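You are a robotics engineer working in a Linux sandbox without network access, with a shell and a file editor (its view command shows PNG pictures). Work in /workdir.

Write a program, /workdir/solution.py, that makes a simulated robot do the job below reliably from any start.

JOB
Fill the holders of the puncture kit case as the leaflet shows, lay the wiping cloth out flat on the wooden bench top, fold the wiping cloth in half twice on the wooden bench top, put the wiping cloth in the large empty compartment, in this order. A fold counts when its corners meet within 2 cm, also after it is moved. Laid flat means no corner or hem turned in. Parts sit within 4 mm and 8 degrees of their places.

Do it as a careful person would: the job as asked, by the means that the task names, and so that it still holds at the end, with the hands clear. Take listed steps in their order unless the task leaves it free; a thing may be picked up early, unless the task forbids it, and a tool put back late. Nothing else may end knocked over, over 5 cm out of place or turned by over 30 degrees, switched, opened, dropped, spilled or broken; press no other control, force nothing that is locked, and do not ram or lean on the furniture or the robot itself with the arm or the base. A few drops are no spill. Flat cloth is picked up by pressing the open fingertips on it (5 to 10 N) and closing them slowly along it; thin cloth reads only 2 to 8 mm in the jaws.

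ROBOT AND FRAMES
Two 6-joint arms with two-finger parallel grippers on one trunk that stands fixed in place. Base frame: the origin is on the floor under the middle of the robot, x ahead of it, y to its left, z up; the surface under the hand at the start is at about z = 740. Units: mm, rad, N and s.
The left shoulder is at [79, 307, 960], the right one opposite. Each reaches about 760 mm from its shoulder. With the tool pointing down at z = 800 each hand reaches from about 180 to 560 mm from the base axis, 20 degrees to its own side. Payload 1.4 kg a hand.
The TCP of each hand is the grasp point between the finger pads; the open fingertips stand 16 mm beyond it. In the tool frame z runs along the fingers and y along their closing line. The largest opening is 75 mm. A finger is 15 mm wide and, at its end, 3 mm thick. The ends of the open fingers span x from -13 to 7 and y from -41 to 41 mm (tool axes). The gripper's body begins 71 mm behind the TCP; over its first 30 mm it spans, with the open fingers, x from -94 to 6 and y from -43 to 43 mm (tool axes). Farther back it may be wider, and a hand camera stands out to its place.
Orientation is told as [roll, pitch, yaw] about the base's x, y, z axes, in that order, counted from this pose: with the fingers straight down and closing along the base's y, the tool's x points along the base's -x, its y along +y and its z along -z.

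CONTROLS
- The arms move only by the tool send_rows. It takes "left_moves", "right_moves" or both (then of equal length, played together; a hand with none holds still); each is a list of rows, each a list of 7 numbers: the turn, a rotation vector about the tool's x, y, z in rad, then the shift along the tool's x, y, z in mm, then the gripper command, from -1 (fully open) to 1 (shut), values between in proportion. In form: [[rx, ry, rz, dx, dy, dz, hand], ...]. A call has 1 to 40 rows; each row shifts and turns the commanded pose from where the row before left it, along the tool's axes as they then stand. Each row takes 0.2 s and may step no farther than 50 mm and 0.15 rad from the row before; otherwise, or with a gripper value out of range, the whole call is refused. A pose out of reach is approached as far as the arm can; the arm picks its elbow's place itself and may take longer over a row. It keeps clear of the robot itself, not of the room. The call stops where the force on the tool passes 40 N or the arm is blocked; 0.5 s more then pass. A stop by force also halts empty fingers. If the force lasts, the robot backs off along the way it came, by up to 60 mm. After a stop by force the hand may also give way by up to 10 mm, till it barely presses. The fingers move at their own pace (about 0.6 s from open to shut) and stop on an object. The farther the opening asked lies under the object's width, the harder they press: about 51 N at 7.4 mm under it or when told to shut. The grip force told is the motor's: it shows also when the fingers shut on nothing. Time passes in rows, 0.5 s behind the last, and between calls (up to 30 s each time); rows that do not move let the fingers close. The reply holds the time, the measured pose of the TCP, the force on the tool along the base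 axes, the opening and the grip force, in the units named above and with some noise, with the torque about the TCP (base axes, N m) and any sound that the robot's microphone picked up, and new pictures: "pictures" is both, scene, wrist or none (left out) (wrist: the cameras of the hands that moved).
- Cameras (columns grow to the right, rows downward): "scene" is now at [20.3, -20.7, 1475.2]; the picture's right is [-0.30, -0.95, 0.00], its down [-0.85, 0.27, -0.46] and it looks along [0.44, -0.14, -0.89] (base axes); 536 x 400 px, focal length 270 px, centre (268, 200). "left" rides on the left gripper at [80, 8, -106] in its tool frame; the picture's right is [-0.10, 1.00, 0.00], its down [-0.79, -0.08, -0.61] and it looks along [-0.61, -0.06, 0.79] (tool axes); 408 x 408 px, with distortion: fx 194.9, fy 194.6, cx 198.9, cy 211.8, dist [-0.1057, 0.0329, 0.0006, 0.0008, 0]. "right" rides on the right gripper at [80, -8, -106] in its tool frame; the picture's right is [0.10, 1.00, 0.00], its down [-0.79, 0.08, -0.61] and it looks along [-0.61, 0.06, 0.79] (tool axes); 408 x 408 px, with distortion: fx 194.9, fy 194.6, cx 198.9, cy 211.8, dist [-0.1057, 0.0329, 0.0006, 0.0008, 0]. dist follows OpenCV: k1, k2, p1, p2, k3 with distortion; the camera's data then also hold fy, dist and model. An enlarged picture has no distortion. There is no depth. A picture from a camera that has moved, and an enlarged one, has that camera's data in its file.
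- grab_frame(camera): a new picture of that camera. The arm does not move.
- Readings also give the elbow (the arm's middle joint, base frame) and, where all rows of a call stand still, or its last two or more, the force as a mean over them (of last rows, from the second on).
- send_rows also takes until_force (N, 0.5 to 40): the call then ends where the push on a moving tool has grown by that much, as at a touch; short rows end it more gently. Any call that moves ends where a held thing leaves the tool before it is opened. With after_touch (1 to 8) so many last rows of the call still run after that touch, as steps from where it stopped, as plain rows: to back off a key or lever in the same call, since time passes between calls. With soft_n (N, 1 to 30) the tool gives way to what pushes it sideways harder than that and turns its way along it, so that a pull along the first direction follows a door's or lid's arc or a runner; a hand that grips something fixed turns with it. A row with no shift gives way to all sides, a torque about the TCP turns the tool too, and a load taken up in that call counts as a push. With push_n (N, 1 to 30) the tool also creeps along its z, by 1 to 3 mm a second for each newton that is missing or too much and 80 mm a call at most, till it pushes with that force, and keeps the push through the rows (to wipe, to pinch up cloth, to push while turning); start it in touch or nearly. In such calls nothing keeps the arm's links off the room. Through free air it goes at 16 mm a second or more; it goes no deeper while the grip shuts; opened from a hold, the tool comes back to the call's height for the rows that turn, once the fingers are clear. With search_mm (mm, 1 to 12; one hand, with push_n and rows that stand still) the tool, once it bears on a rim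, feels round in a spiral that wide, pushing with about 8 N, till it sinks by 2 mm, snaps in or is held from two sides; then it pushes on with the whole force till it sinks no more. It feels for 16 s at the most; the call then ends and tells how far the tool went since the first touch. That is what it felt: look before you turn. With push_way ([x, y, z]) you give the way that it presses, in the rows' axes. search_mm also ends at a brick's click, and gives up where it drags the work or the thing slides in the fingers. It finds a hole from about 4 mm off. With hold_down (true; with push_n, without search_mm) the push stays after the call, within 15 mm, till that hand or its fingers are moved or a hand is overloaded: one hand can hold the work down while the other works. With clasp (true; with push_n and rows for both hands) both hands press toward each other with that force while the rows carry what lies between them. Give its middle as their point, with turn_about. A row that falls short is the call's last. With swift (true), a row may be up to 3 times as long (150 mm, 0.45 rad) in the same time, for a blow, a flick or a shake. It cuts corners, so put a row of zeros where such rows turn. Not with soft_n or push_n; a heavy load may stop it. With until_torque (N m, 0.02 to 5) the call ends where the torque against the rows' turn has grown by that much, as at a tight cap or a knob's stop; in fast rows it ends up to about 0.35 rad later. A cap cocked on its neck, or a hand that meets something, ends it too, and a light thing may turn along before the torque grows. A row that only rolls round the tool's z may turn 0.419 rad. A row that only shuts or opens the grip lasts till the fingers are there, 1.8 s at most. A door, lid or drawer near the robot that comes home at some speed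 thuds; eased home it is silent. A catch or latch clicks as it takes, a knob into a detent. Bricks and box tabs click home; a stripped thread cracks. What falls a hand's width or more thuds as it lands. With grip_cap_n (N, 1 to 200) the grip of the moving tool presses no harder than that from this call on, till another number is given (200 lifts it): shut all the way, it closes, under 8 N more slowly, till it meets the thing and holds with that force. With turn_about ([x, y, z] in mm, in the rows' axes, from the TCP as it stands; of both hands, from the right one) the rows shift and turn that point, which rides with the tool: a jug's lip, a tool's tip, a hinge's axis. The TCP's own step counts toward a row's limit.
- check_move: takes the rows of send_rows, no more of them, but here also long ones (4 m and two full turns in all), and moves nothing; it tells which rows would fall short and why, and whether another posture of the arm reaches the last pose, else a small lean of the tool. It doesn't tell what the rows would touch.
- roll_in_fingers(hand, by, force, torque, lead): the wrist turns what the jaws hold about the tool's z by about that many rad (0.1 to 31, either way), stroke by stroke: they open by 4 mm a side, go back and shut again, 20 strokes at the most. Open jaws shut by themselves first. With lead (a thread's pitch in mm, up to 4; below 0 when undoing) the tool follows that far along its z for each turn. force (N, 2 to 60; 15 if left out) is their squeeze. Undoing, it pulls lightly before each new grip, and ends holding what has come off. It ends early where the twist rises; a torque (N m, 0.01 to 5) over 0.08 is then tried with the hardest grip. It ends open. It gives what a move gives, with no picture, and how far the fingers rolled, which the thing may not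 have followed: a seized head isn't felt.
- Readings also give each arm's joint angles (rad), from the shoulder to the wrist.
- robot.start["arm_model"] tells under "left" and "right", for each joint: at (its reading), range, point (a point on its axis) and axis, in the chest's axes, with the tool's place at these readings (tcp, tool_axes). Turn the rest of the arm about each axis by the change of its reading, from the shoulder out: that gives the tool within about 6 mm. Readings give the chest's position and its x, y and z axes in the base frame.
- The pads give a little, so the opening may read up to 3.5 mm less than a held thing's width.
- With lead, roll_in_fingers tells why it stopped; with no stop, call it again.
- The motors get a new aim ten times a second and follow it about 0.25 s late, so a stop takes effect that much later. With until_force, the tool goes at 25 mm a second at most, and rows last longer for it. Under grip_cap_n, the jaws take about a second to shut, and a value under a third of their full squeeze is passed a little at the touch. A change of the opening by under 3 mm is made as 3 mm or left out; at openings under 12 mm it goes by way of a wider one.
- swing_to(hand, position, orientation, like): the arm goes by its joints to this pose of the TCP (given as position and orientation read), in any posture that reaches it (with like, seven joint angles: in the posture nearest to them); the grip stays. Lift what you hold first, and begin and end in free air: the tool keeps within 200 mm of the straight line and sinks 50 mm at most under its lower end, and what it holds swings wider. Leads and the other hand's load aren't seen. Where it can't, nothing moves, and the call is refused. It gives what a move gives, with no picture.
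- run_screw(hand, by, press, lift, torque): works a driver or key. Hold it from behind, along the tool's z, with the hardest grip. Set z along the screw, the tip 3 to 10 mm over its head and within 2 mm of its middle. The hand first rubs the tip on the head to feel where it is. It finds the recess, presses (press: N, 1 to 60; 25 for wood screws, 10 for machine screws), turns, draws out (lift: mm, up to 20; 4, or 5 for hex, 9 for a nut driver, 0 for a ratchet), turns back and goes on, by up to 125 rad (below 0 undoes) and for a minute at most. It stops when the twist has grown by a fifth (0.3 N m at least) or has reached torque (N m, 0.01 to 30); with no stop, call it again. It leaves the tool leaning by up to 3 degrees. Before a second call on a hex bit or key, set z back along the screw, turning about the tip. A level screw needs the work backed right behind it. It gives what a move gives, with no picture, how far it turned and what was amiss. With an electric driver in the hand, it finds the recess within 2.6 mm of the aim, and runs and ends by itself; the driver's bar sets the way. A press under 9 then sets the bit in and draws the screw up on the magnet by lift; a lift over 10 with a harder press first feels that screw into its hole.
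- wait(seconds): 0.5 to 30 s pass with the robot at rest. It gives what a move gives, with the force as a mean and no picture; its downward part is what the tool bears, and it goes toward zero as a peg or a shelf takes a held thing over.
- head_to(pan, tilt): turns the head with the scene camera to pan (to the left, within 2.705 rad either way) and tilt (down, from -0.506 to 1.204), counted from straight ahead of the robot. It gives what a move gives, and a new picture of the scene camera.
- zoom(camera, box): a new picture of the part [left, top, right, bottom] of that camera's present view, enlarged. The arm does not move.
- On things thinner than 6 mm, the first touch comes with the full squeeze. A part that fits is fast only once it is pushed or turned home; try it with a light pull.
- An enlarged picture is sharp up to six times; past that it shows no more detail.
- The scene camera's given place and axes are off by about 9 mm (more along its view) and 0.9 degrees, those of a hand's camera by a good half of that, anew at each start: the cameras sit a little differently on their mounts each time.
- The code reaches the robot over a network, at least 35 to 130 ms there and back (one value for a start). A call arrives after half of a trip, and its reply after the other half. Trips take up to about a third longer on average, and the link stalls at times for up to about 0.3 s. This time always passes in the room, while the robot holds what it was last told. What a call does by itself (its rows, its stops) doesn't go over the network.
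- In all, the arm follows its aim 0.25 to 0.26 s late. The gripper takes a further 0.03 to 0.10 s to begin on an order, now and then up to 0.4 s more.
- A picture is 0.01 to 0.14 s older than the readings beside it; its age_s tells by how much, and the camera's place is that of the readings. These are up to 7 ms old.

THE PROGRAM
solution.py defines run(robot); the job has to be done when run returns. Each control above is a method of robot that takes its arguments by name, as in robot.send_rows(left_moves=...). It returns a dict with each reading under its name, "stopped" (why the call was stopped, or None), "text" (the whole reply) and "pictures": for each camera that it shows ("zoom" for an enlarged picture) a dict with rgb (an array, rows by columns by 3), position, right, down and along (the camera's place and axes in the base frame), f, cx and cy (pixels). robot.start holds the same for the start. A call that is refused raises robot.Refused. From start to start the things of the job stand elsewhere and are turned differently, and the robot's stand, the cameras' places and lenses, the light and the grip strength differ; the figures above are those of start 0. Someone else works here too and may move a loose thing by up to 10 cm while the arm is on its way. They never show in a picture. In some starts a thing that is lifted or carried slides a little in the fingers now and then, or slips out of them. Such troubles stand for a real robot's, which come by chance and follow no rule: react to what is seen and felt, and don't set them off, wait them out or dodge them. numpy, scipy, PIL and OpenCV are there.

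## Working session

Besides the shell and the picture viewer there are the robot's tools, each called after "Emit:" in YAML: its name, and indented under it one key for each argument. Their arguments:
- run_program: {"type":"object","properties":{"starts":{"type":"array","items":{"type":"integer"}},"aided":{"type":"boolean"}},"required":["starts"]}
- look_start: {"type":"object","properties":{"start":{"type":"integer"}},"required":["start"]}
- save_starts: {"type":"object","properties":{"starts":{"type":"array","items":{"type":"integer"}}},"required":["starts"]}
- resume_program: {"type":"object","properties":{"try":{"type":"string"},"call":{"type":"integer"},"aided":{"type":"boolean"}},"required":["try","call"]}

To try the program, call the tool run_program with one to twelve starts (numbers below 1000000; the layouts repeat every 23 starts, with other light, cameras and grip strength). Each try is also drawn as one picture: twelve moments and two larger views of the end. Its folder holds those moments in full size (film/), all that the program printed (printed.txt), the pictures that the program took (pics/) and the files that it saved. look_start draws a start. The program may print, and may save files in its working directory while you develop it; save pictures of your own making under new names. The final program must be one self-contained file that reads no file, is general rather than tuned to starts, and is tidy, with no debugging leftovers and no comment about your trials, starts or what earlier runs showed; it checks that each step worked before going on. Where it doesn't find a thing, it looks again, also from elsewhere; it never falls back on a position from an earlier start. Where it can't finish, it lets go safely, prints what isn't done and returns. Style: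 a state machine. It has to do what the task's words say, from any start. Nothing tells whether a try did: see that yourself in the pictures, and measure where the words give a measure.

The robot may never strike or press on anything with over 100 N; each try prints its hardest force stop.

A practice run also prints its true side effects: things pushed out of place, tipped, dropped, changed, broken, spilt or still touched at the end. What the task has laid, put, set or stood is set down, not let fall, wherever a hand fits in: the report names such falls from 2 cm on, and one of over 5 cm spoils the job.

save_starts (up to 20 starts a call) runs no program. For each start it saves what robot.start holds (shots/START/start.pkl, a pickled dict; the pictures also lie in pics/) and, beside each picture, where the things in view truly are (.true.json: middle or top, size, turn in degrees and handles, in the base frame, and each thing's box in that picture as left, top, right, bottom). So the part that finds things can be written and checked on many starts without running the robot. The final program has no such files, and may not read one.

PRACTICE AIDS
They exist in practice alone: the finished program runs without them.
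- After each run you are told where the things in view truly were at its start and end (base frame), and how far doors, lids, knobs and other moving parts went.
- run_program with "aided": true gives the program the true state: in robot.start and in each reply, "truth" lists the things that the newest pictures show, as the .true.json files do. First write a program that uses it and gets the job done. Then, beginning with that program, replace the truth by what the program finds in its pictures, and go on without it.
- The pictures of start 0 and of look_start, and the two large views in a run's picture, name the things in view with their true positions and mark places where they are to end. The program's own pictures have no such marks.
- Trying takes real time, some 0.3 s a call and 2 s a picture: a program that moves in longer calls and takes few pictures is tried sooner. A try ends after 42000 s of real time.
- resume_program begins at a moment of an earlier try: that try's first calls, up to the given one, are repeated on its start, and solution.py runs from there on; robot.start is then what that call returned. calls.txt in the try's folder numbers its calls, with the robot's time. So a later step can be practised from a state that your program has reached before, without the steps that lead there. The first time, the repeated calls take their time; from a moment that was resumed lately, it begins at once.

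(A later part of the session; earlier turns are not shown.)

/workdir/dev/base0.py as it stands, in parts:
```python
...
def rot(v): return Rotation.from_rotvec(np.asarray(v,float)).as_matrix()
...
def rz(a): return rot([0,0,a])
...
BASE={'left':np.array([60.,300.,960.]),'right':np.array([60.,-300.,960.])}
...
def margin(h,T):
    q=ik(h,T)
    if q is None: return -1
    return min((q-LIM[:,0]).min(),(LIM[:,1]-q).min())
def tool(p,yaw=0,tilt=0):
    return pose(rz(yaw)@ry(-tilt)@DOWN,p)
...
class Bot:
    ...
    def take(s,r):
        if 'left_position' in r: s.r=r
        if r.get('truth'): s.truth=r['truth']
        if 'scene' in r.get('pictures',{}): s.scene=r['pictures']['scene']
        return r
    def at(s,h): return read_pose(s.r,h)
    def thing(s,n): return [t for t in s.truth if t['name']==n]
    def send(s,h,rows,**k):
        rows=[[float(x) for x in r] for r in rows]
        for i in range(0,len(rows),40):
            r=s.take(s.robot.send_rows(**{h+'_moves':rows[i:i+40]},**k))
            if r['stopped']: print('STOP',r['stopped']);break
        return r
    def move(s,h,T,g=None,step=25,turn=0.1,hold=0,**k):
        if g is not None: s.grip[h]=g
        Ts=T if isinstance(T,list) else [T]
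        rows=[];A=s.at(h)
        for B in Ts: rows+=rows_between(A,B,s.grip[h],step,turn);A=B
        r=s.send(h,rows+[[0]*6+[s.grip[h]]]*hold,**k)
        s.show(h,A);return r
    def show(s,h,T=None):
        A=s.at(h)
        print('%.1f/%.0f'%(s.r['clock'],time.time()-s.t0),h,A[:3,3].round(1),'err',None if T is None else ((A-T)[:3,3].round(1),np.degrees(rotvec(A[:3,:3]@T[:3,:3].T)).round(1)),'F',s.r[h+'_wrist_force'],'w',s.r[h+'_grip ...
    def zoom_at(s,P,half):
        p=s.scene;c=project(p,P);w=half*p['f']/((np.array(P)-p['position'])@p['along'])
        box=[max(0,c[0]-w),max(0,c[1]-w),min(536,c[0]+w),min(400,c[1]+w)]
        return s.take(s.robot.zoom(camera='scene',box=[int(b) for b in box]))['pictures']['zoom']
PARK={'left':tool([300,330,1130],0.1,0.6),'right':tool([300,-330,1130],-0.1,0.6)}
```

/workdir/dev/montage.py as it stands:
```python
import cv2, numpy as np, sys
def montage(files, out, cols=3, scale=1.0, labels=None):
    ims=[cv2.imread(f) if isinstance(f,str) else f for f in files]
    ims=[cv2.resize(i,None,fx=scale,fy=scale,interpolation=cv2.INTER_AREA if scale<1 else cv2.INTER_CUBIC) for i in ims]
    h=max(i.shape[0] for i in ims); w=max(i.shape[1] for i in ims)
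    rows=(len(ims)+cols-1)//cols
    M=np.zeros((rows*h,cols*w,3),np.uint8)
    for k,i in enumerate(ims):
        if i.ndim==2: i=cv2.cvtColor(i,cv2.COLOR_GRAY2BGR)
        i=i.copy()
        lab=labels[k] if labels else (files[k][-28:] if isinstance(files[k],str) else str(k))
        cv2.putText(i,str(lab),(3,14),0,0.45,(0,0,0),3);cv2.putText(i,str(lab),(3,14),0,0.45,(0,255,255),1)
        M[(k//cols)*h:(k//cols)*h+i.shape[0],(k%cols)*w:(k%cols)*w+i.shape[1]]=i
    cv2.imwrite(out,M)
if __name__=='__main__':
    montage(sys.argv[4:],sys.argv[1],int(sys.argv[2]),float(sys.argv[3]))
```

View /workdir/tmp/m1.png

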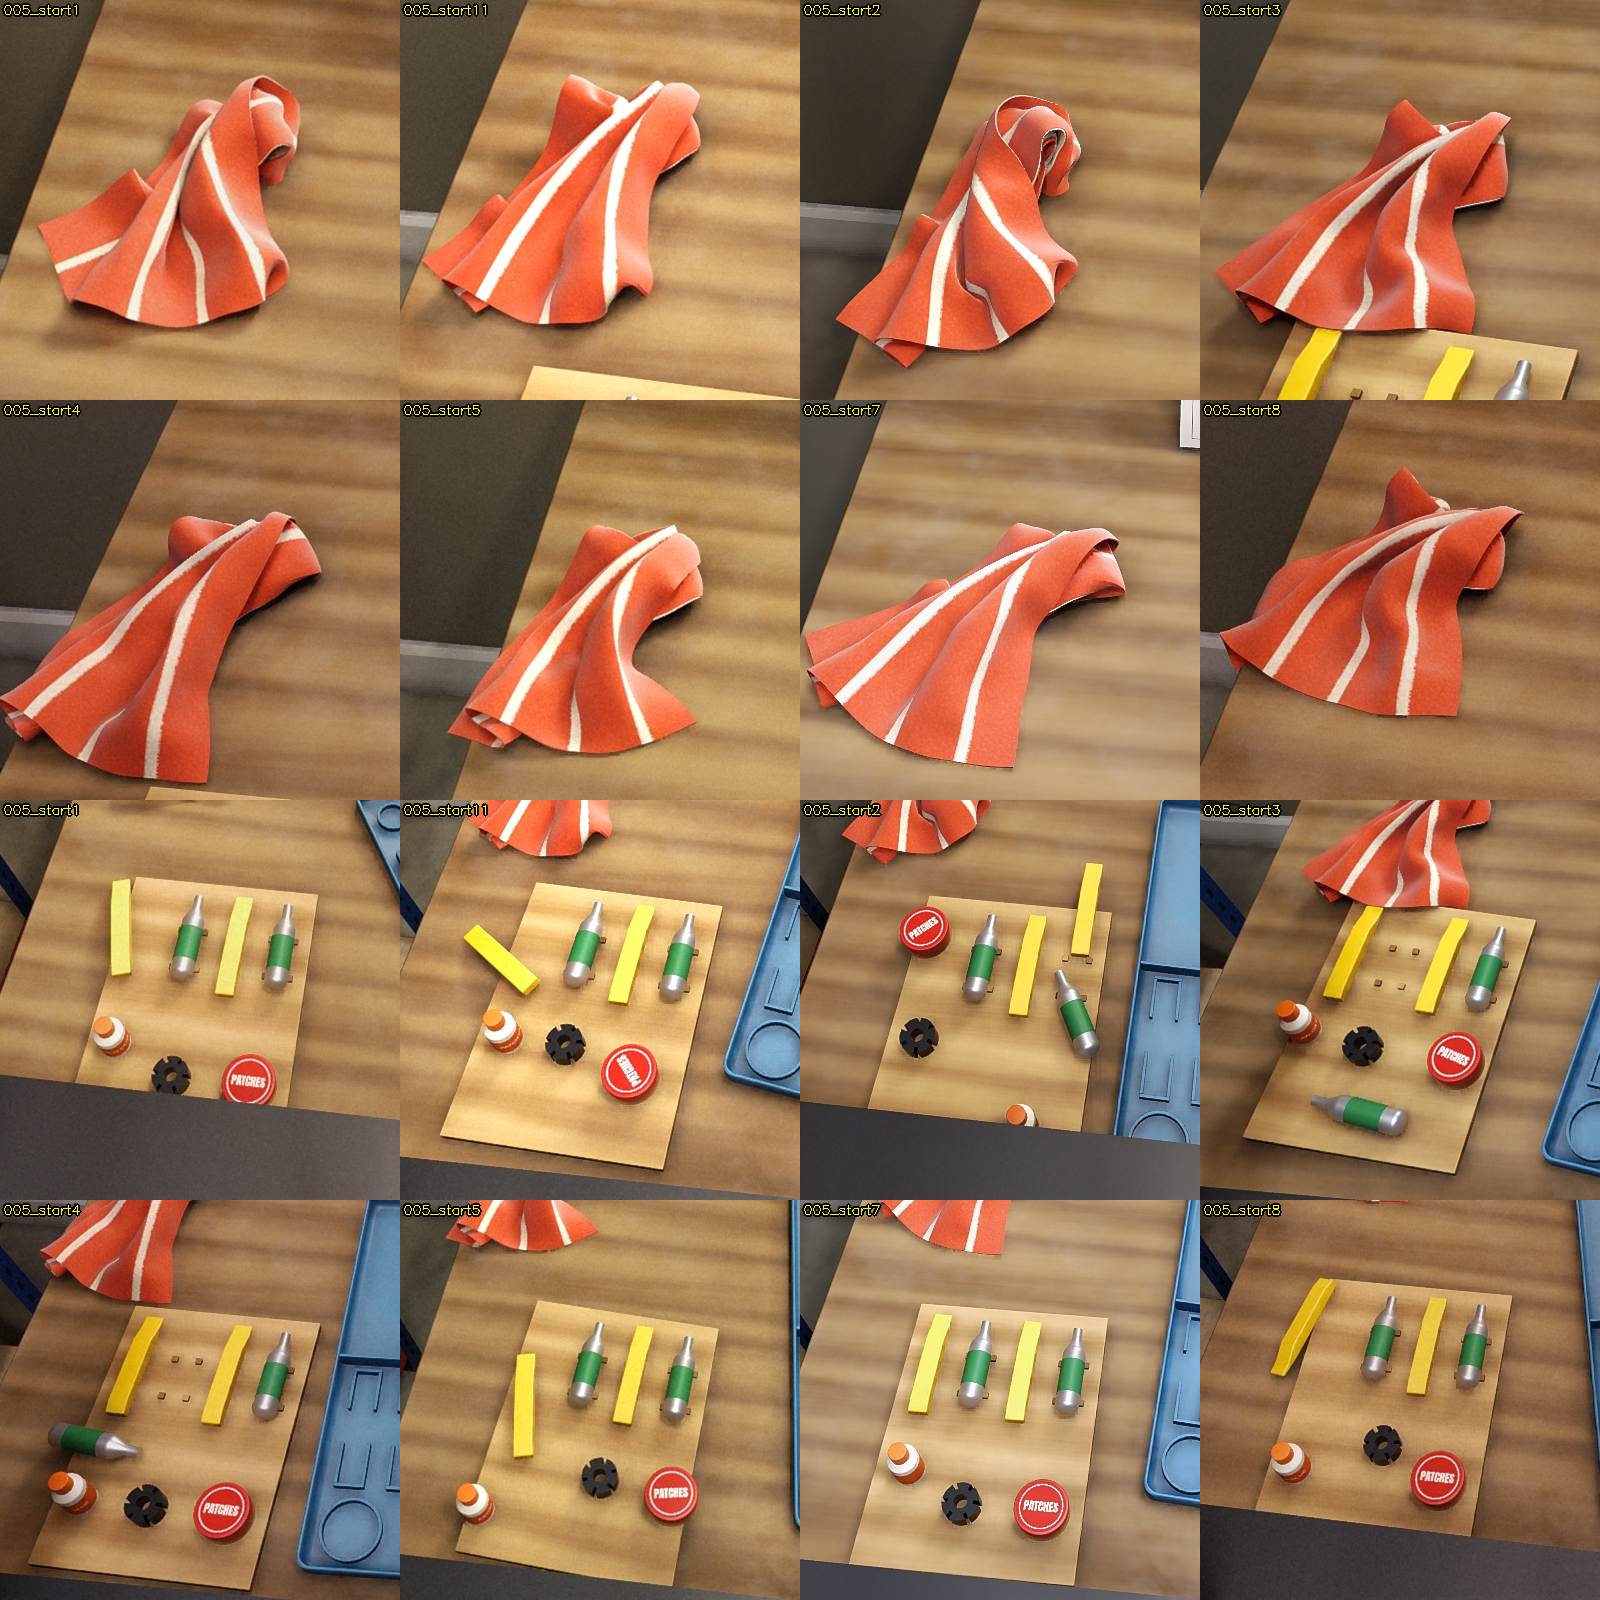

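View /workdir/tmp/m2.png

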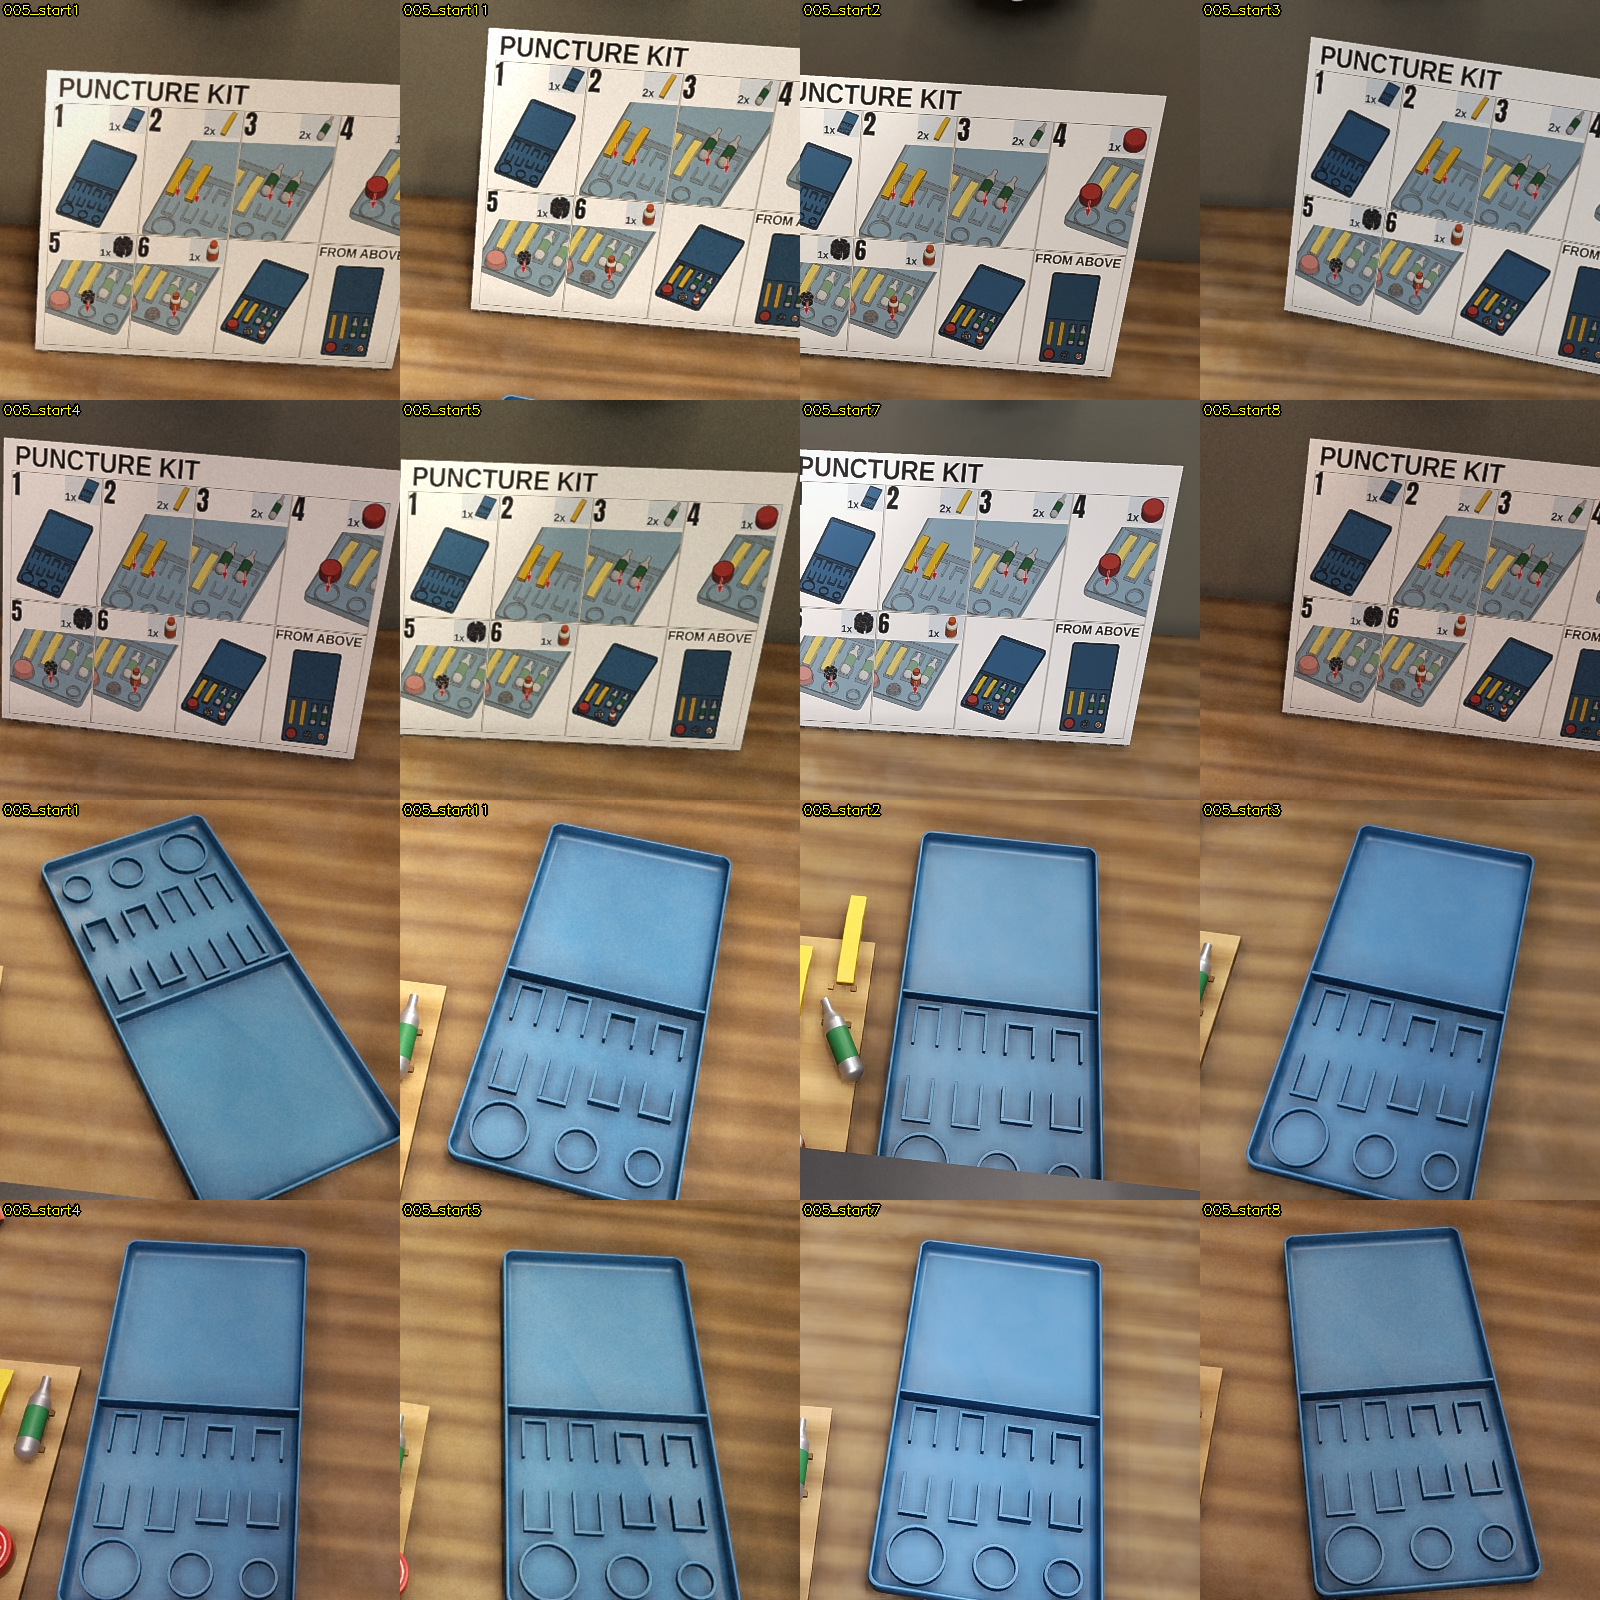

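```bash
cd /workdir && cat >> dev/base0.py <<'E'
def gw(w): return 1-2*w/75
def azim(h,p): return np.arctan2(p[1]-BASE[h][1],p[0]-BASE[h][0])
def up(T,d):
    T=T.copy();T[2,3]+=d;return T
def cloth(b,tag=''):
    c=b.thing('wiping cloth')
    if c: print('  CLOTH',tag,np.array(c[0]['own_corners']).astype(int).tolist(),c[0]['lies_open'],c[0]['top_z'],{k:v for k,v in c[0].items() if k not in('name','centre','corners','own_corners','lies_open','top_z')});return c[0]
def pinch(b,h,T,w=40,push=7):
    b.move(h,up(T,60),gw(w))
    b.move(h,up(T,20))
    r=b.send(h,[[0]*6+[gw(w)]]*12,push_n=push,push_way=[float(x) for x in b.at(h)[:3,:3].T@[0,0,-1]]);b.show(h)
    r=b.send(h,[[0]*6+[g] for g in np.linspace(gw(w),1,10)]+[[0]*6+[1]]*2,push_n=push,push_way=[float(x) for x in b.at(h)[:3,:3].T@[0,0,-1]],pictures='wrist');b.show(h)
    print(r['text'].split('clock')[0][-300:], r['text'].split('head pan')[1])
    b.grip[h]=1
E
cat dev/base0.py > solution.py; cat >> solution.py <<'E'
def run(robot):
    b=Bot(robot)
    b.move('right',PARK['right'],step=40)
    for i in range(3):
        b.send('right',[[0]*6+[-1]]*2);b.show('right',PARK['right'])
    for i in range(4):
        b.send('right',[[0,0,0,0,1,0,-1]]);b.show('right',PARK['right'])
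    for i in range(4):
        b.send('right',[[0,0,0,0,-1,0,-1]]);b.show('right',PARK['right'])
    for i in range(3):
        b.send('right',[[0,0,0,0,30,0,-1]]);b.send('right',[[0,0,0,0,-30,0,-1]]);b.show('right',PARK['right'])
    b.take(robot.head_to(pan=0.0,tilt=1.05))
    c=cloth(b)
    p=np.array(c['own_corners'][2])+[22,12,14]
    pinch(b,'left',tool(p,0,0.2))
    b.move('left',[tool([p[0],p[1],900],0,0.4),tool([480,300,1160],0,1.2)],pictures='both');cloth(b)
    b.zoom_at([480,300,1000],200)
    b.move('left',tool([480,-170,1160],-0.8,1.5),pictures='both');cloth(b)
    b.zoom_at([480,-170,1000],200)
    b.move('left',[tool([540,-170,1100],-0.8,1.5),tool([370,-170,900],-0.9,0.9)]);b.zoom_at([450,-170,800],220);cloth(b)
    b.move('left',[tool([220,-170,770],-0.9,0.4)])
    b.move('left',b.at('left'),gw(50),hold=3)
    b.move('left',[tool([240,-150,900],-0.9,0.4),PARK['left']],step=40)
    b.zoom_at([400,-170,740],220);cloth(b)
E
```

```text
(no output)
```

Emit:
run_program:
  starts: [4]
  aided: true

```text
start 4: the program ran to its end; ended at 55 s after 33 calls; force stops 0; side effects: none; picture: runs/006_start4/film.png
truly, at the start (base frame, mm): puncture kit case middle [402.0, 99.0, 751.0], turned -89.0 degrees; tyre lever middle [377.0, 389.0, 755.0], turned -91.0 degrees; tyre lever middle [375.0, 299.0, 755.0], turned -91.0 degrees; gas cartridge middle [295.0, 396.0, 760.0], turned 173.0 degrees; gas cartridge middle [374.0, 252.0, 760.0], turned -91.0 degrees; patch tin middle [244.0, 263.0, 760.0], turned -91.0 degrees; spoke key middle [245.0, 333.0, 757.0], turned -91.0 degrees; glue bottle middle [247.0, 392.0, 775.0], turned -91.0 degrees; wiping cloth middle [573.0, 433.0, 753.0], its own corners [[617.0, 457.0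, 744.0], [635.0, 392.0, 741.0], [452.0, 383.0, 741.0], [500.0, 545.0, 722.0]], 32% lying open; wooden bench top top [590.0, -100.0, 740.0], turned -90.0 degrees; large empty compartment top [498.0, 101.0, 744.0], turned -89.0 degrees; puncture parts board middle [315.0, 322.0, 746.0], turned -91.0 degrees
truly, at the end (base frame, mm): puncture kit case middle [402.0, 99.0, 751.0], turned -89.0 degrees; tyre lever middle [377.0, 389.0, 755.0], turned -91.0 degrees; tyre lever middle [375.0, 299.0, 755.0], turned -91.0 degrees; gas cartridge middle [295.0, 396.0, 760.0], turned 173.0 degrees; gas cartridge middle [374.0, 252.0, 760.0], turned -91.0 degrees; patch tin middle [244.0, 263.0, 760.0], turned -91.0 degrees; spoke key middle [245.0, 333.0, 757.0], turned -91.0 degrees; glue bottle middle [247.0, 392.0, 775.0], turned -91.0 degrees; wiping cloth middle [402.0, -212.0, 752.0], its own corners [[517.0, -210.0, 741.0], [378.0, -212.0, 747.0], [244.0, -140.0, 741.0], [492.0, -184.0, 749.0]], 32% lying open; wooden bench top top [590.0, -100.0, 740.0], turned -90.0 degrees; large empty compartment top [498.0, 101.0, 744.0], turned -89.0 degrees; puncture parts board middle [315.0, 322.0, 746.0], turned -91.0 degrees
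8/5 right [ 301.2 -327.1 1130. ] err (array([1.2, 2.9, 0. ]), array([ 0.1, -0. ,  0.1])) F [0.9, 0.1, -0.6] w 75.1 0.1
10.6/6 right [ 301.1 -327.2 1130. ] err (array([1.1, 2.8, 0. ]), array([ 0.1, -0. ,  0. ])) F [1.7, -0.4, 1.4] w 75.1 0.1
11.4/6 right [ 301.  -327.9 1129.9] err (array([ 1. ,  2.1, -0.1]), array([ 0. ,  0. , -0.1])) F [0.2, 0.4, -0.1] w 75.1 0.2
12.2/7 right [ 301.1 -328.7 1129.8] err (array([ 1.1,  1.3, -0.2]), array([ 0. ,  0. , -0.1])) F [1.4, 1.3, 0.2] w 75.1 0.1
13.8/8 right [ 301.  -328.8 1130.1] err (array([1. , 1.2, 0.1]), array([-0.1,  0. , -0. ])) F [-0.6, 1.2, 0.3] w 75.1 0.0
15.4/9 right [ 299.8 -328.5 1131.3] err (array([-0.2,  1.5,  1.3]), array([-0.1,  0.1, -0.1])) F [1.2, 0.4, 0.2] w 75.1 0.2
17.1/10 right [ 299.  -328.8 1130.9] err (array([-1. ,  1.2,  0.9]), array([-0. ,  0.1,  0. ])) F [-0.3, 1.2, 0.6] w 75.1 0.2
  CLOTH  [[617, 457, 744], [635, 392, 741], [452, 383, 741], [500, 545, 722]] 0.32 789.0 {}
21.4/12 left [471.9 393.4 816.7] err (array([-2.1, -1.6,  1.7]), array([0.2, 0.6, 0.2])) F [-4.4, -1.3, 0.6] w 40.0 0.2
22.5/13 left [477.4 397.4 777.5] err (array([3.4, 2.4, 2.5]), array([ 0.2, -0.7, -0.1])) F [-0.8, 0.2, 0.5] w 40.0 0.0
25.5/18 left [479.3 397.8 755. ] err None F [-1.1, -0.6, 6.7] w 40.0 0.1
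33.9/36 left [486.4 401.6 754.4] err None F [-2.4, -0.1, 9.0] w 2.0 57.6
 , tilt: [0.002, 1.049]
38.1/47 left [ 485.3  306.  1132.4] err (array([  5.3,   6. , -27.6]), array([-1.2,  3.4, -0.5])) F [0.4, -0.3, -1.9] w 2.0 57.9
  CLOTH  [[530, 299, 816], [473, 283, 951], [467, 297, 1108], [504, 333, 898]] 0.1 1152.0 {}
42.9/60 left [ 482.3 -168.6 1164.4] err (array([2.3, 1.4, 4.4]), array([ 0.3, -0.8,  1.1])) F [-3.5, 3.3, -2.0] w 2.0 58.0
  CLOTH  [[511, -219, 856], [453, -220, 991], [469, -176, 1134], [499, -171, 937]] 0.1 1188.0 {}
46.6/68 left [ 372.6 -173.6  908.4] err (array([ 2.6, -3.6,  8.4]), array([-1.2, -0.8, -0.7])) F [0.6, -0.6, -1.0] w 2.0 57.9
  CLOTH  [[520, -208, 741], [384, -215, 749], [353, -164, 878], [498, -174, 754]] 0.18 917.0 {}
48.7/74 left [ 258.2 -169.2  800.8] err (array([38.2,  0.8, 30.8]), array([-5.6, -4.6, -0.2])) F [-0.5, 0.0, 0.7] w 2.0 57.6
50.5/76 left [ 257.7 -168.7  801. ] err (array([-0.5,  0.5,  0.2]), array([ 0.4,  0.2, -0.1])) F [-0.9, 2.0, 0.7] w 49.9 0.1
54.6/79 left [ 299.8  328.6 1129.2] err (array([-0.2, -1.4, -0.8]), array([ 0.2, -0.1,  0.1])) F [-1.4, -1.0, -1.9] w 49.9 0.0
  CLOTH  [[517, -210, 741], [378, -212, 747], [244, -140, 741], [492, -184, 749]] 0.32 782.0 {}
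```

```bash
cd /workdir; d=$(ls -d runs/* | tail -1); cat $d/printed.txt | head -32; python3 dev/montage.py tmp/m1.png 3 1 $(ls $d/pics/*.png | tail -n +5)
```

```text
2.7/2 right [ 300.3 -330.2 1126.5] err (array([ 0.3, -0.2, -3.5]), array([-0.1,  0.4, -0.1])) F [-0.5, 2.6, -3.9] w 75.1 0.1
3.7/2 right [ 300.5 -330.6 1127.8] err (array([ 0.5, -0.6, -2.2]), array([-0.1,  0.2, -0.1])) F [-0.2, 1.1, -0.8] w 75.1 0.0
4.7/3 right [ 300.5 -330.6 1127.8] err (array([ 0.5, -0.6, -2.2]), array([-0.1,  0.2, -0.1])) F [-0.1, 0.5, -0.4] w 75.1 0.0
5.7/3 right [ 300.5 -330.6 1127.8] err (array([ 0.5, -0.6, -2.2]), array([-0.1,  0.2, -0.1])) F [-1.2, 1.8, -1.3] w 75.1 0.0
6.5/4 right [ 300.6 -329.8 1128.4] err (array([ 0.6,  0.2, -1.6]), array([-0.1,  0.1,  0.1])) F [-0.5, -0.1, -0.9] w 75.1 0.0
7.4/4 right [ 300.7 -328.3 1128.4] err (array([ 0.7,  1.7, -1.6]), array([0. , 0.1, 0.1])) F [-1.2, -0.6, -0.7] w 75.1 0.0
8.2/4 right [ 300.7 -328.3 1128.4] err (array([ 0.7,  1.7, -1.6]), array([0. , 0.1, 0.1])) F [0.3, -1.3, -0.6] w 75.1 0.2
9.0/5 right [ 300.8 -326.2 1129.6] err (array([ 0.8,  3.8, -0.4]), array([0. , 0. , 0.1])) F [0.8, -0.9, 1.7] w 75.1 0.0
9.8/5 right [ 301.2 -327.1 1130. ] err (array([1.2, 2.9, 0. ]), array([ 0.1, -0. ,  0.1])) F [0.9, 0.1, -0.6] w 75.1 0.1
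10.6/6 right [ 301.1 -327.2 1130. ] err (array([1.1, 2.8, 0. ]), array([ 0.1, -0. ,  0. ])) F [1.7, -0.4, 1.4] w 75.1 0.1
11.4/6 right [ 301.  -327.9 1129.9] err (array([ 1. ,  2.1, -0.1]), array([ 0. ,  0. , -0.1])) F [0.2, 0.4, -0.1] w 75.1 0.2
12.2/7 right [ 301.1 -328.7 1129.8] err (array([ 1.1,  1.3, -0.2]), array([ 0. ,  0. , -0.1])) F [1.4, 1.3, 0.2] w 75.1 0.1
13.8/8 right [ 301.  -328.8 1130.1] err (array([1. , 1.2, 0.1]), array([-0.1,  0. , -0. ])) F [-0.6, 1.2, 0.3] w 75.1 0.0
15.4/9 right [ 299.8 -328.5 1131.3] err (array([-0.2,  1.5,  1.3]), array([-0.1,  0.1, -0.1])) F [1.2, 0.4, 0.2] w 75.1 0.2
17.1/10 right [ 299.  -328.8 1130.9] err (array([-1. ,  1.2,  0.9]), array([-0. ,  0.1,  0. ])) F [-0.3, 1.2, 0.6] w 75.1 0.2
  CLOTH  [[617, 457, 744], [635, 392, 741], [452, 383, 741], [500, 545, 722]] 0.32 789.0 {}
21.4/12 left [471.9 393.4 816.7] err (array([-2.1, -1.6,  1.7]), array([0.2, 0.6, 0.2])) F [-4.4, -1.3, 0.6] w 40.0 0.2
22.5/13 left [477.4 397.4 777.5] err (array([3.4, 2.4, 2.5]), array([ 0.2, -0.7, -0.1])) F [-0.8, 0.2, 0.5] w 40.0 0.0
25.5/18 left [479.3 397.8 755. ] err None F [-1.1, -0.6, 6.7] w 40.0 0.1
33.9/36 left [486.4 401.6 754.4] err None F [-2.4, -0.1, 9.0] w 2.0 57.6
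 , tilt: [0.002, 1.049]
38.1/47 left [ 485.3  306.  1132.4] err (array([  5.3,   6. , -27.6]), array([-1.2,  3.4, -0.5])) F [0.4, -0.3, -1.9] w 2.0 57.9
  CLOTH  [[530, 299, 816], [473, 283, 951], [467, 297, 1108], [504, 333, 898]] 0.1 1152.0 {}
42.9/60 left [ 482.3 -168.6 1164.4] err (array([2.3, 1.4, 4.4]), array([ 0.3, -0.8,  1.1])) F [-3.5, 3.3, -2.0] w 2.0 58.0
  CLOTH  [[511, -219, 856], [453, -220, 991], [469, -176, 1134], [499, -171, 937]] 0.1 1188.0 {}
46.6/68 left [ 372.6 -173.6  908.4] err (array([ 2.6, -3.6,  8.4]), array([-1.2, -0.8, -0.7])) F [0.6, -0.6, -1.0] w 2.0 57.9
  CLOTH  [[520, -208, 741], [384, -215, 749], [353, -164, 878], [498, -174, 754]] 0.18 917.0 {}
48.7/74 left [ 258.2 -169.2  800.8] err (array([38.2,  0.8, 30.8]), array([-5.6, -4.6, -0.2])) F [-0.5, 0.0, 0.7] w 2.0 57.6
50.5/76 left [ 257.7 -168.7  801. ] err (array([-0.5,  0.5,  0.2]), array([ 0.4,  0.2, -0.1])) F [-0.9, 2.0, 0.7] w 49.9 0.1
54.6/79 left [ 299.8  328.6 1129.2] err (array([-0.2, -1.4, -0.8]), array([ 0.2, -0.1,  0.1])) F [-1.4, -1.0, -1.9] w 49.9 0.0
  CLOTH  [[517, -210, 741], [378, -212, 747], [244, -140, 741], [492, -184, 749]] 0.32 782.0 {}
```

View /workdir/tmp/m1.png

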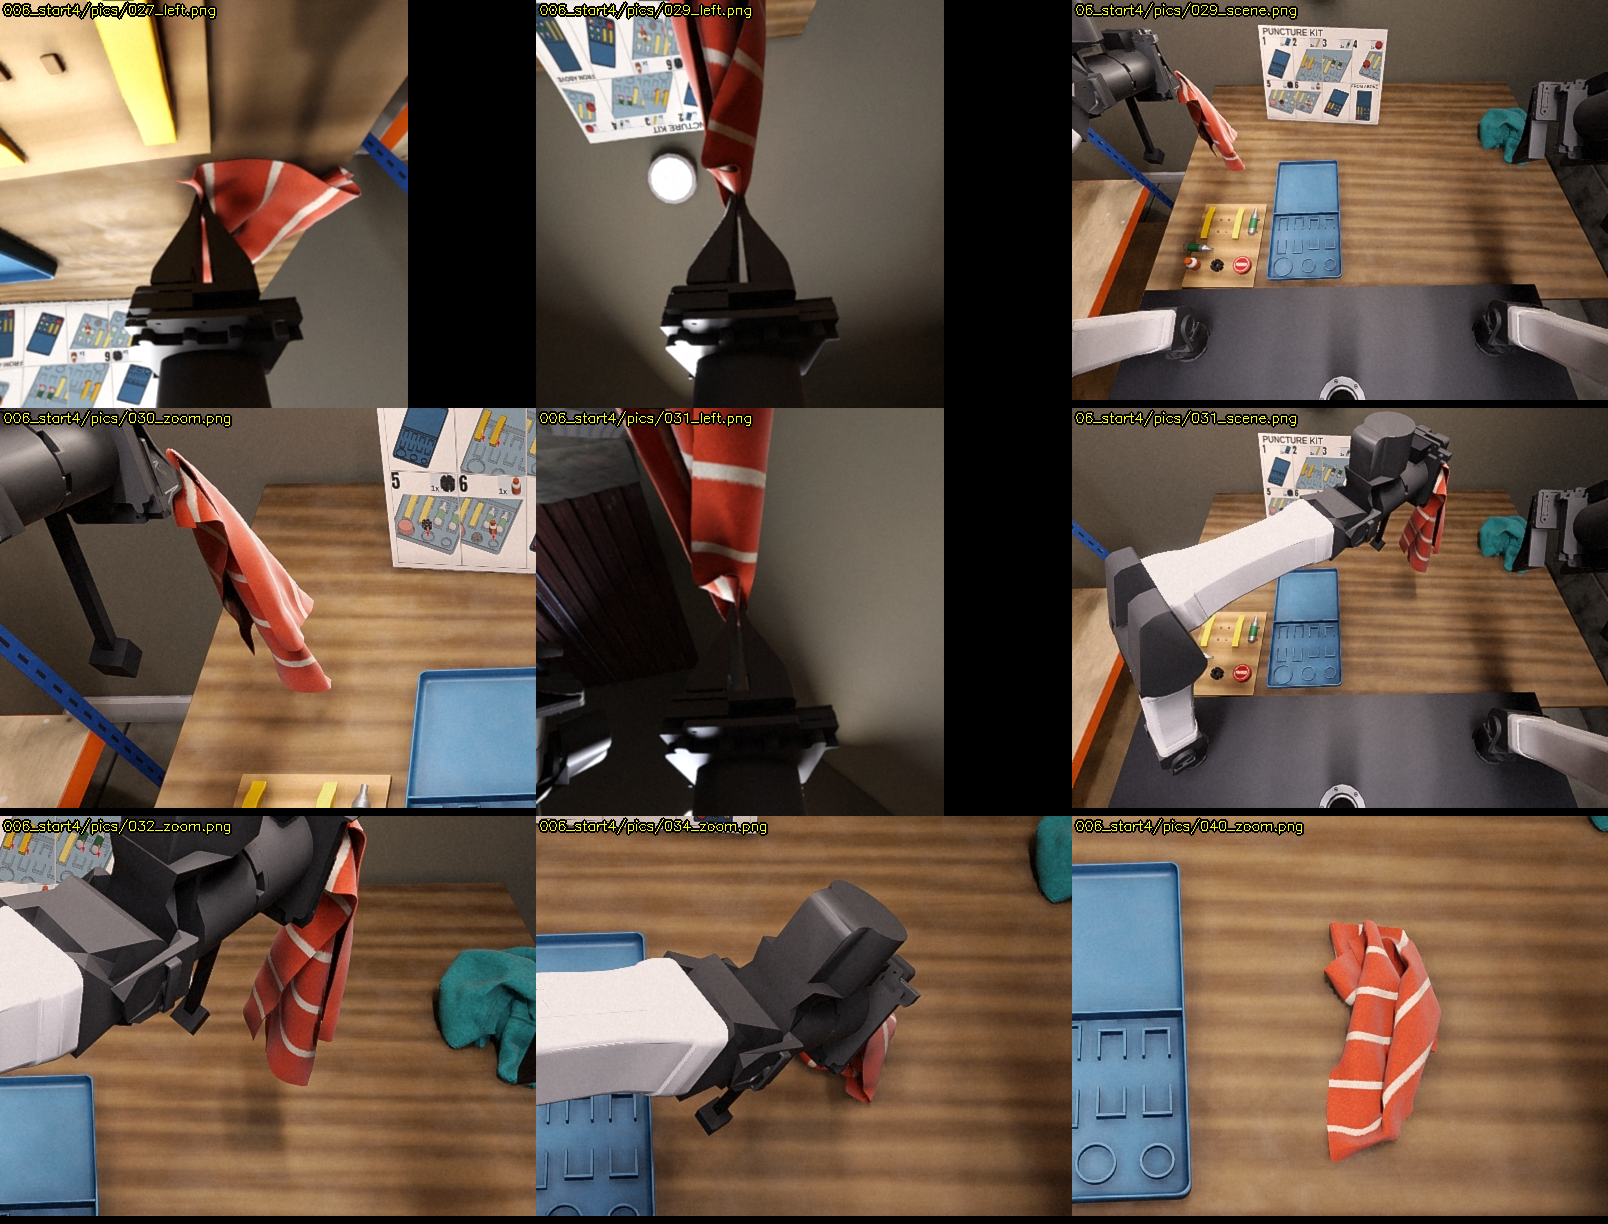

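```bash
cd /workdir
cat dev/base0.py > solution.py; cat >> solution.py <<'E'
def run(robot):
    b=Bot(robot)
    ca=b.thing('puncture kit case')[0];T0=robot.start['truth']
    for h in BASE: b.move(h,PARK[h],step=40)
    b.take(robot.head_to(pan=0.1,tilt=1.15))
    out={'truth':T0,'scene':[],'hand':[],'fing':[]}
    c=np.array(ca['centre'])
    out['scene'].append(b.zoom_at(c,215))
    for dx in (-145,-50):
        for dy in (50,-50): out['scene'].append(b.zoom_at(c+[dx,dy,0],65))
    for t in T0:
        if t['name'] in ('tyre lever','gas cartridge','patch tin','spoke key','glue bottle'): out['scene'].append(b.zoom_at(t['centre'],65))
    rng=np.random.default_rng(1)
    for h in BASE:
        for g in (-1,-0.3,0.3,1,-1):
            r=b.move(h,tool([400,0,900],azim(h,[400,0]),0.2),g,hold=4,pictures='wrist')
            z=robot.zoom(camera=h,box=[90,130,310,350])['pictures']['zoom']
            out['fing'].append((h,r[h+'_grip_width'],b.at(h),r['pictures'][h],z))
        n=0
        while n<22:
            p=c+[rng.uniform(-170,100),rng.uniform(-130,130),rng.uniform(60,170)]
            T=tool(p,rng.uniform(-1.5,1.5),0);a=azim(h,p)
            T[:3,:3]=rot(rz(a)@[0,-rng.uniform(-0.2,0.4),0])@T[:3,:3]
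            if margin(h,T)<0.1: continue
            n+=1
            r=b.move(h,T,hold=2,pictures='wrist',step=40)
            out['hand'].append((h,r[h+'_joint angles'],b.at(h),T,r['pictures'][h]))
        b.move(h,[tool([400,0,900],azim(h,[400,0]),0.2),PARK[h]],step=40)
    pickle.dump(out,open('cal.pkl','wb'))
    print('\n'*3+'.'*1500)
E
sed -i "s/print('\\\\n'\*3+'.'\*1500)/print(' '*2000)/" solution.py; tail -1 solution.py
```

```text
    print(' '*2000)
```

Emit:
run_program:
  starts: [8,11,16]
  aided: true

```text
start 8: the program ran to its end; ended at 191 s after 81 calls; force stops 0; side effects: none; picture: runs/007_start8/film.png
truly, at the start (base frame, mm): puncture kit case middle [418.0, -48.0, 751.0], turned -79.0 degrees; tyre lever middle [362.0, 328.0, 752.0], turned 75.0 degrees; tyre lever middle [356.0, 201.0, 755.0], turned -89.0 degrees; gas cartridge middle [355.0, 245.0, 760.0], turned -89.0 degrees; gas cartridge middle [357.0, 155.0, 760.0], turned -89.0 degrees; patch tin middle [227.0, 160.0, 760.0], turned -89.0 degrees; spoke key middle [253.0, 217.0, 757.0], turned 157.0 degrees; glue bottle middle [225.0, 289.0, 775.0], turned -89.0 degrees; wiping cloth middle [631.0, 326.0, 756.0], its own corners [[668.0, 349.0, 741.0], [681.0, 277.0, 741.0], [528.0, 265.0, 742.0], [602.0, 439.0, 705.0]], 33% lying open; wooden bench top top [590.0, -200.0, 740.0], turned -90.0 degrees; large empty compartment top [512.0, -29.0, 744.0], turned -79.0 degrees; puncture parts board middle [296.0, 222.0, 746.0], turned -89.0 degrees
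truly, at the end (base frame, mm): puncture kit case middle [418.0, -48.0, 751.0], turned -79.0 degrees; tyre lever middle [362.0, 328.0, 752.0], turned 75.0 degrees; tyre lever middle [356.0, 201.0, 755.0], turned -89.0 degrees; gas cartridge middle [355.0, 245.0, 760.0], turned -89.0 degrees; gas cartridge middle [357.0, 155.0, 760.0], turned -89.0 degrees; patch tin middle [227.0, 160.0, 760.0], turned -89.0 degrees; spoke key middle [253.0, 217.0, 757.0], turned 157.0 degrees; glue bottle middle [225.0, 289.0, 775.0], turned -89.0 degrees; wiping cloth middle [631.0, 326.0, 756.0], its own corners [[668.0, 349.0, 741.0], [681.0, 277.0, 741.0], [528.0, 265.0, 742.0], [602.0, 439.0, 705.0]], 33% lying open; wooden bench top top [590.0, -200.0, 740.0], turned -90.0 degrees; large empty compartment top [512.0, -29.0, 744.0], turned -79.0 degrees; puncture parts board middle [296.0, 222.0, 746.0], turned -89.0 degrees
.4/108 right [469.1  17.3 827.5] err (array([-1.5,  1.4,  2.6]), array([-0.1, -0.4,  0.2])) F [-0.1, 1.3, 1.4] w 74.9 0.0
183.0/111 right [296.8 -17.8 827.7] err (array([ 0.8, -2.8, -4.9]), array([-0.4,  0.6,  0.3])) F [1.0, 0.1, 0.6] w 74.9 0.0
184.6/112 right [386.5 -52.8 868.5] err (array([-2.5,  0.7, -2. ]), array([ 0.1,  0.3, -0.2])) F [0.0, 0.8, 0.3] w 74.9 0.0
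190.6/115 right [ 304.1 -331.  1132.1] err (array([ 4.1, -1. ,  2.1]), array([ 0.1, -0.3,  0.1])) F [-0.3, 0.6, -3.4] w 74.9 0.1

start 11: the program ran to its end; ended at 181 s after 81 calls; force stops 0; side effects: none; picture: runs/007_start11/film.png
truly, at the start (base frame, mm): puncture kit case middle [453.0, -28.0, 751.0], turned -99.0 degrees; tyre lever middle [367.0, 325.0, 754.0], turned -34.0 degrees; tyre lever middle [385.0, 202.0, 755.0], turned -93.0 degrees; gas cartridge middle [387.0, 245.0, 760.0], turned -93.0 degrees; gas cartridge middle [383.0, 155.0, 760.0], turned -93.0 degrees; patch tin middle [268.0, 177.0, 760.0], turned 42.0 degrees; spoke key middle [289.0, 240.0, 757.0], turned 93.0 degrees; glue bottle middle [291.0, 293.0, 775.0], turned -9.0 degrees; wiping cloth middle [601.0, 311.0, 757.0], its own corners [[632.0, 347.0, 745.0], [666.0, 295.0, 741.0], [518.0, 282.0, 741.0], [532.0, 416.0, 741.0]], 28% lying open; wooden bench top top [590.0, -200.0, 740.0], turned -90.0 degrees; large empty compartment top [547.0, -44.0, 744.0], turned -99.0 degrees; puncture parts board middle [326.0, 226.0, 746.0], turned -93.0 degrees
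truly, at the end (base frame, mm): puncture kit case middle [453.0, -28.0, 751.0], turned -99.0 degrees; tyre lever middle [367.0, 325.0, 754.0], turned -34.0 degrees; tyre lever middle [385.0, 202.0, 755.0], turned -93.0 degrees; gas cartridge middle [387.0, 245.0, 760.0], turned -93.0 degrees; gas cartridge middle [383.0, 155.0, 760.0], turned -93.0 degrees; patch tin middle [268.0, 177.0, 760.0], turned 42.0 degrees; spoke key middle [289.0, 240.0, 757.0], turned 93.0 degrees; glue bottle middle [291.0, 293.0, 775.0], turned -9.0 degrees; wiping cloth middle [601.0, 311.0, 757.0], its own corners [[632.0, 347.0, 745.0], [666.0, 295.0, 741.0], [518.0, 282.0, 741.0], [532.0, 416.0, 741.0]], 28% lying open; wooden bench top top [590.0, -200.0, 740.0], turned -90.0 degrees; large empty compartment top [547.0, -44.0, 744.0], turned -99.0 degrees; puncture parts board middle [326.0, 226.0, 746.0], turned -93.0 degrees
ght [387.8  15.6 834.4] err (array([ 1.9, -2.1,  1. ]), array([-0.1,  0.3, -0. ])) F [-1.7, -0.2, -0.8] w 75.0 0.1
171.8/105 right [ 397.1 -124.9  915.3] err (array([-1.4,  1.2, -1.9]), array([-0.1,  0.1, -0.4])) F [0.9, 0.7, -0.2] w 75.0 0.1
175.6/107 right [412.3 -57.8 881.7] err (array([ 0.5, -0.1,  3.2]), array([ 0.2, -0.5,  0.4])) F [-1.9, -0.8, -0.7] w 75.0 0.1
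181.4/110 right [ 300.7 -330.  1128.4] err (array([ 0.7,  0. , -1.6]), array([-0. ,  0.8, -0.2])) F [-0.8, 1.4, -3.8] w 75.0 0.1

start 16: the program ran to its end; ended at 188 s after 81 calls; force stops 0; side effects: none; picture: runs/007_start16/film.png
truly, at the start (base frame, mm): puncture kit case middle [447.0, -62.0, 751.0], turned -83.0 degrees; tyre lever middle [403.0, 330.0, 751.0], turned -84.0 degrees; tyre lever middle [404.0, 203.0, 755.0], turned -87.0 degrees; gas cartridge middle [363.0, 248.0, 760.0], turned -102.0 degrees; gas cartridge middle [406.0, 156.0, 760.0], turned -87.0 degrees; patch tin middle [306.0, 145.0, 760.0], turned -5.0 degrees; spoke key middle [273.0, 228.0, 757.0], turned -87.0 degrees; glue bottle middle [270.0, 287.0, 775.0], turned -87.0 degrees; wiping cloth middle [612.0, 313.0, 753.0], its own corners [[631.0, 343.0, 743.0], [674.0, 288.0, 741.0], [513.0, 229.0, 741.0], [529.0, 422.0, 741.0]], 34% lying open; wooden bench top top [590.0, -200.0, 740.0], turned -90.0 degrees; large empty compartment top [542.0, -51.0, 744.0], turned -83.0 degrees; puncture parts board middle [343.0, 222.0, 746.0], turned -87.0 degrees
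truly, at the end (base frame, mm): puncture kit case middle [447.0, -62.0, 751.0], turned -83.0 degrees; tyre lever middle [403.0, 330.0, 751.0], turned -84.0 degrees; tyre lever middle [404.0, 203.0, 755.0], turned -87.0 degrees; gas cartridge middle [363.0, 248.0, 760.0], turned -102.0 degrees; gas cartridge middle [406.0, 156.0, 760.0], turned -87.0 degrees; patch tin middle [306.0, 145.0, 760.0], turned -5.0 degrees; spoke key middle [273.0, 228.0, 757.0], turned -87.0 degrees; glue bottle middle [270.0, 287.0, 775.0], turned -87.0 degrees; wiping cloth middle [612.0, 313.0, 753.0], its own corners [[631.0, 343.0, 743.0], [674.0, 288.0, 741.0], [513.0, 229.0, 741.0], [529.0, 422.0, 741.0]], 34% lying open; wooden bench top top [590.0, -200.0, 740.0], turned -90.0 degrees; large empty compartment top [542.0, -51.0, 744.0], turned -83.0 degrees; puncture parts board middle [343.0, 222.0, 746.0], turned -87.0 degrees
/108 right [ 458.7 -149.5  864. ] err (array([2.3, 0.7, 4.4]), array([ 0. , -0.7,  0.5])) F [0.0, 0.3, 0.4] w 75.0 0.1
180.6/109 right [379.1 -17.  835.1] err (array([-0.8, -0.7,  1.7]), array([ 0.5,  0.1, -0.1])) F [-0.2, -0.6, 0.3] w 75.0 0.0
183.9/111 right [ 391.5 -158.7  913.1] err (array([-1. ,  1.4, -4.1]), array([-0.5,  0.3, -0.4])) F [0.5, 1.1, -0.3] w 75.0 0.0
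187.5/113 right [ 301.3 -333.7 1127.1] err (array([ 1.3, -3.7, -2.9]), array([0.2, 0.4, 0. ])) F [-0.9, 1.2, -2.0] w 75.0 0.0
```

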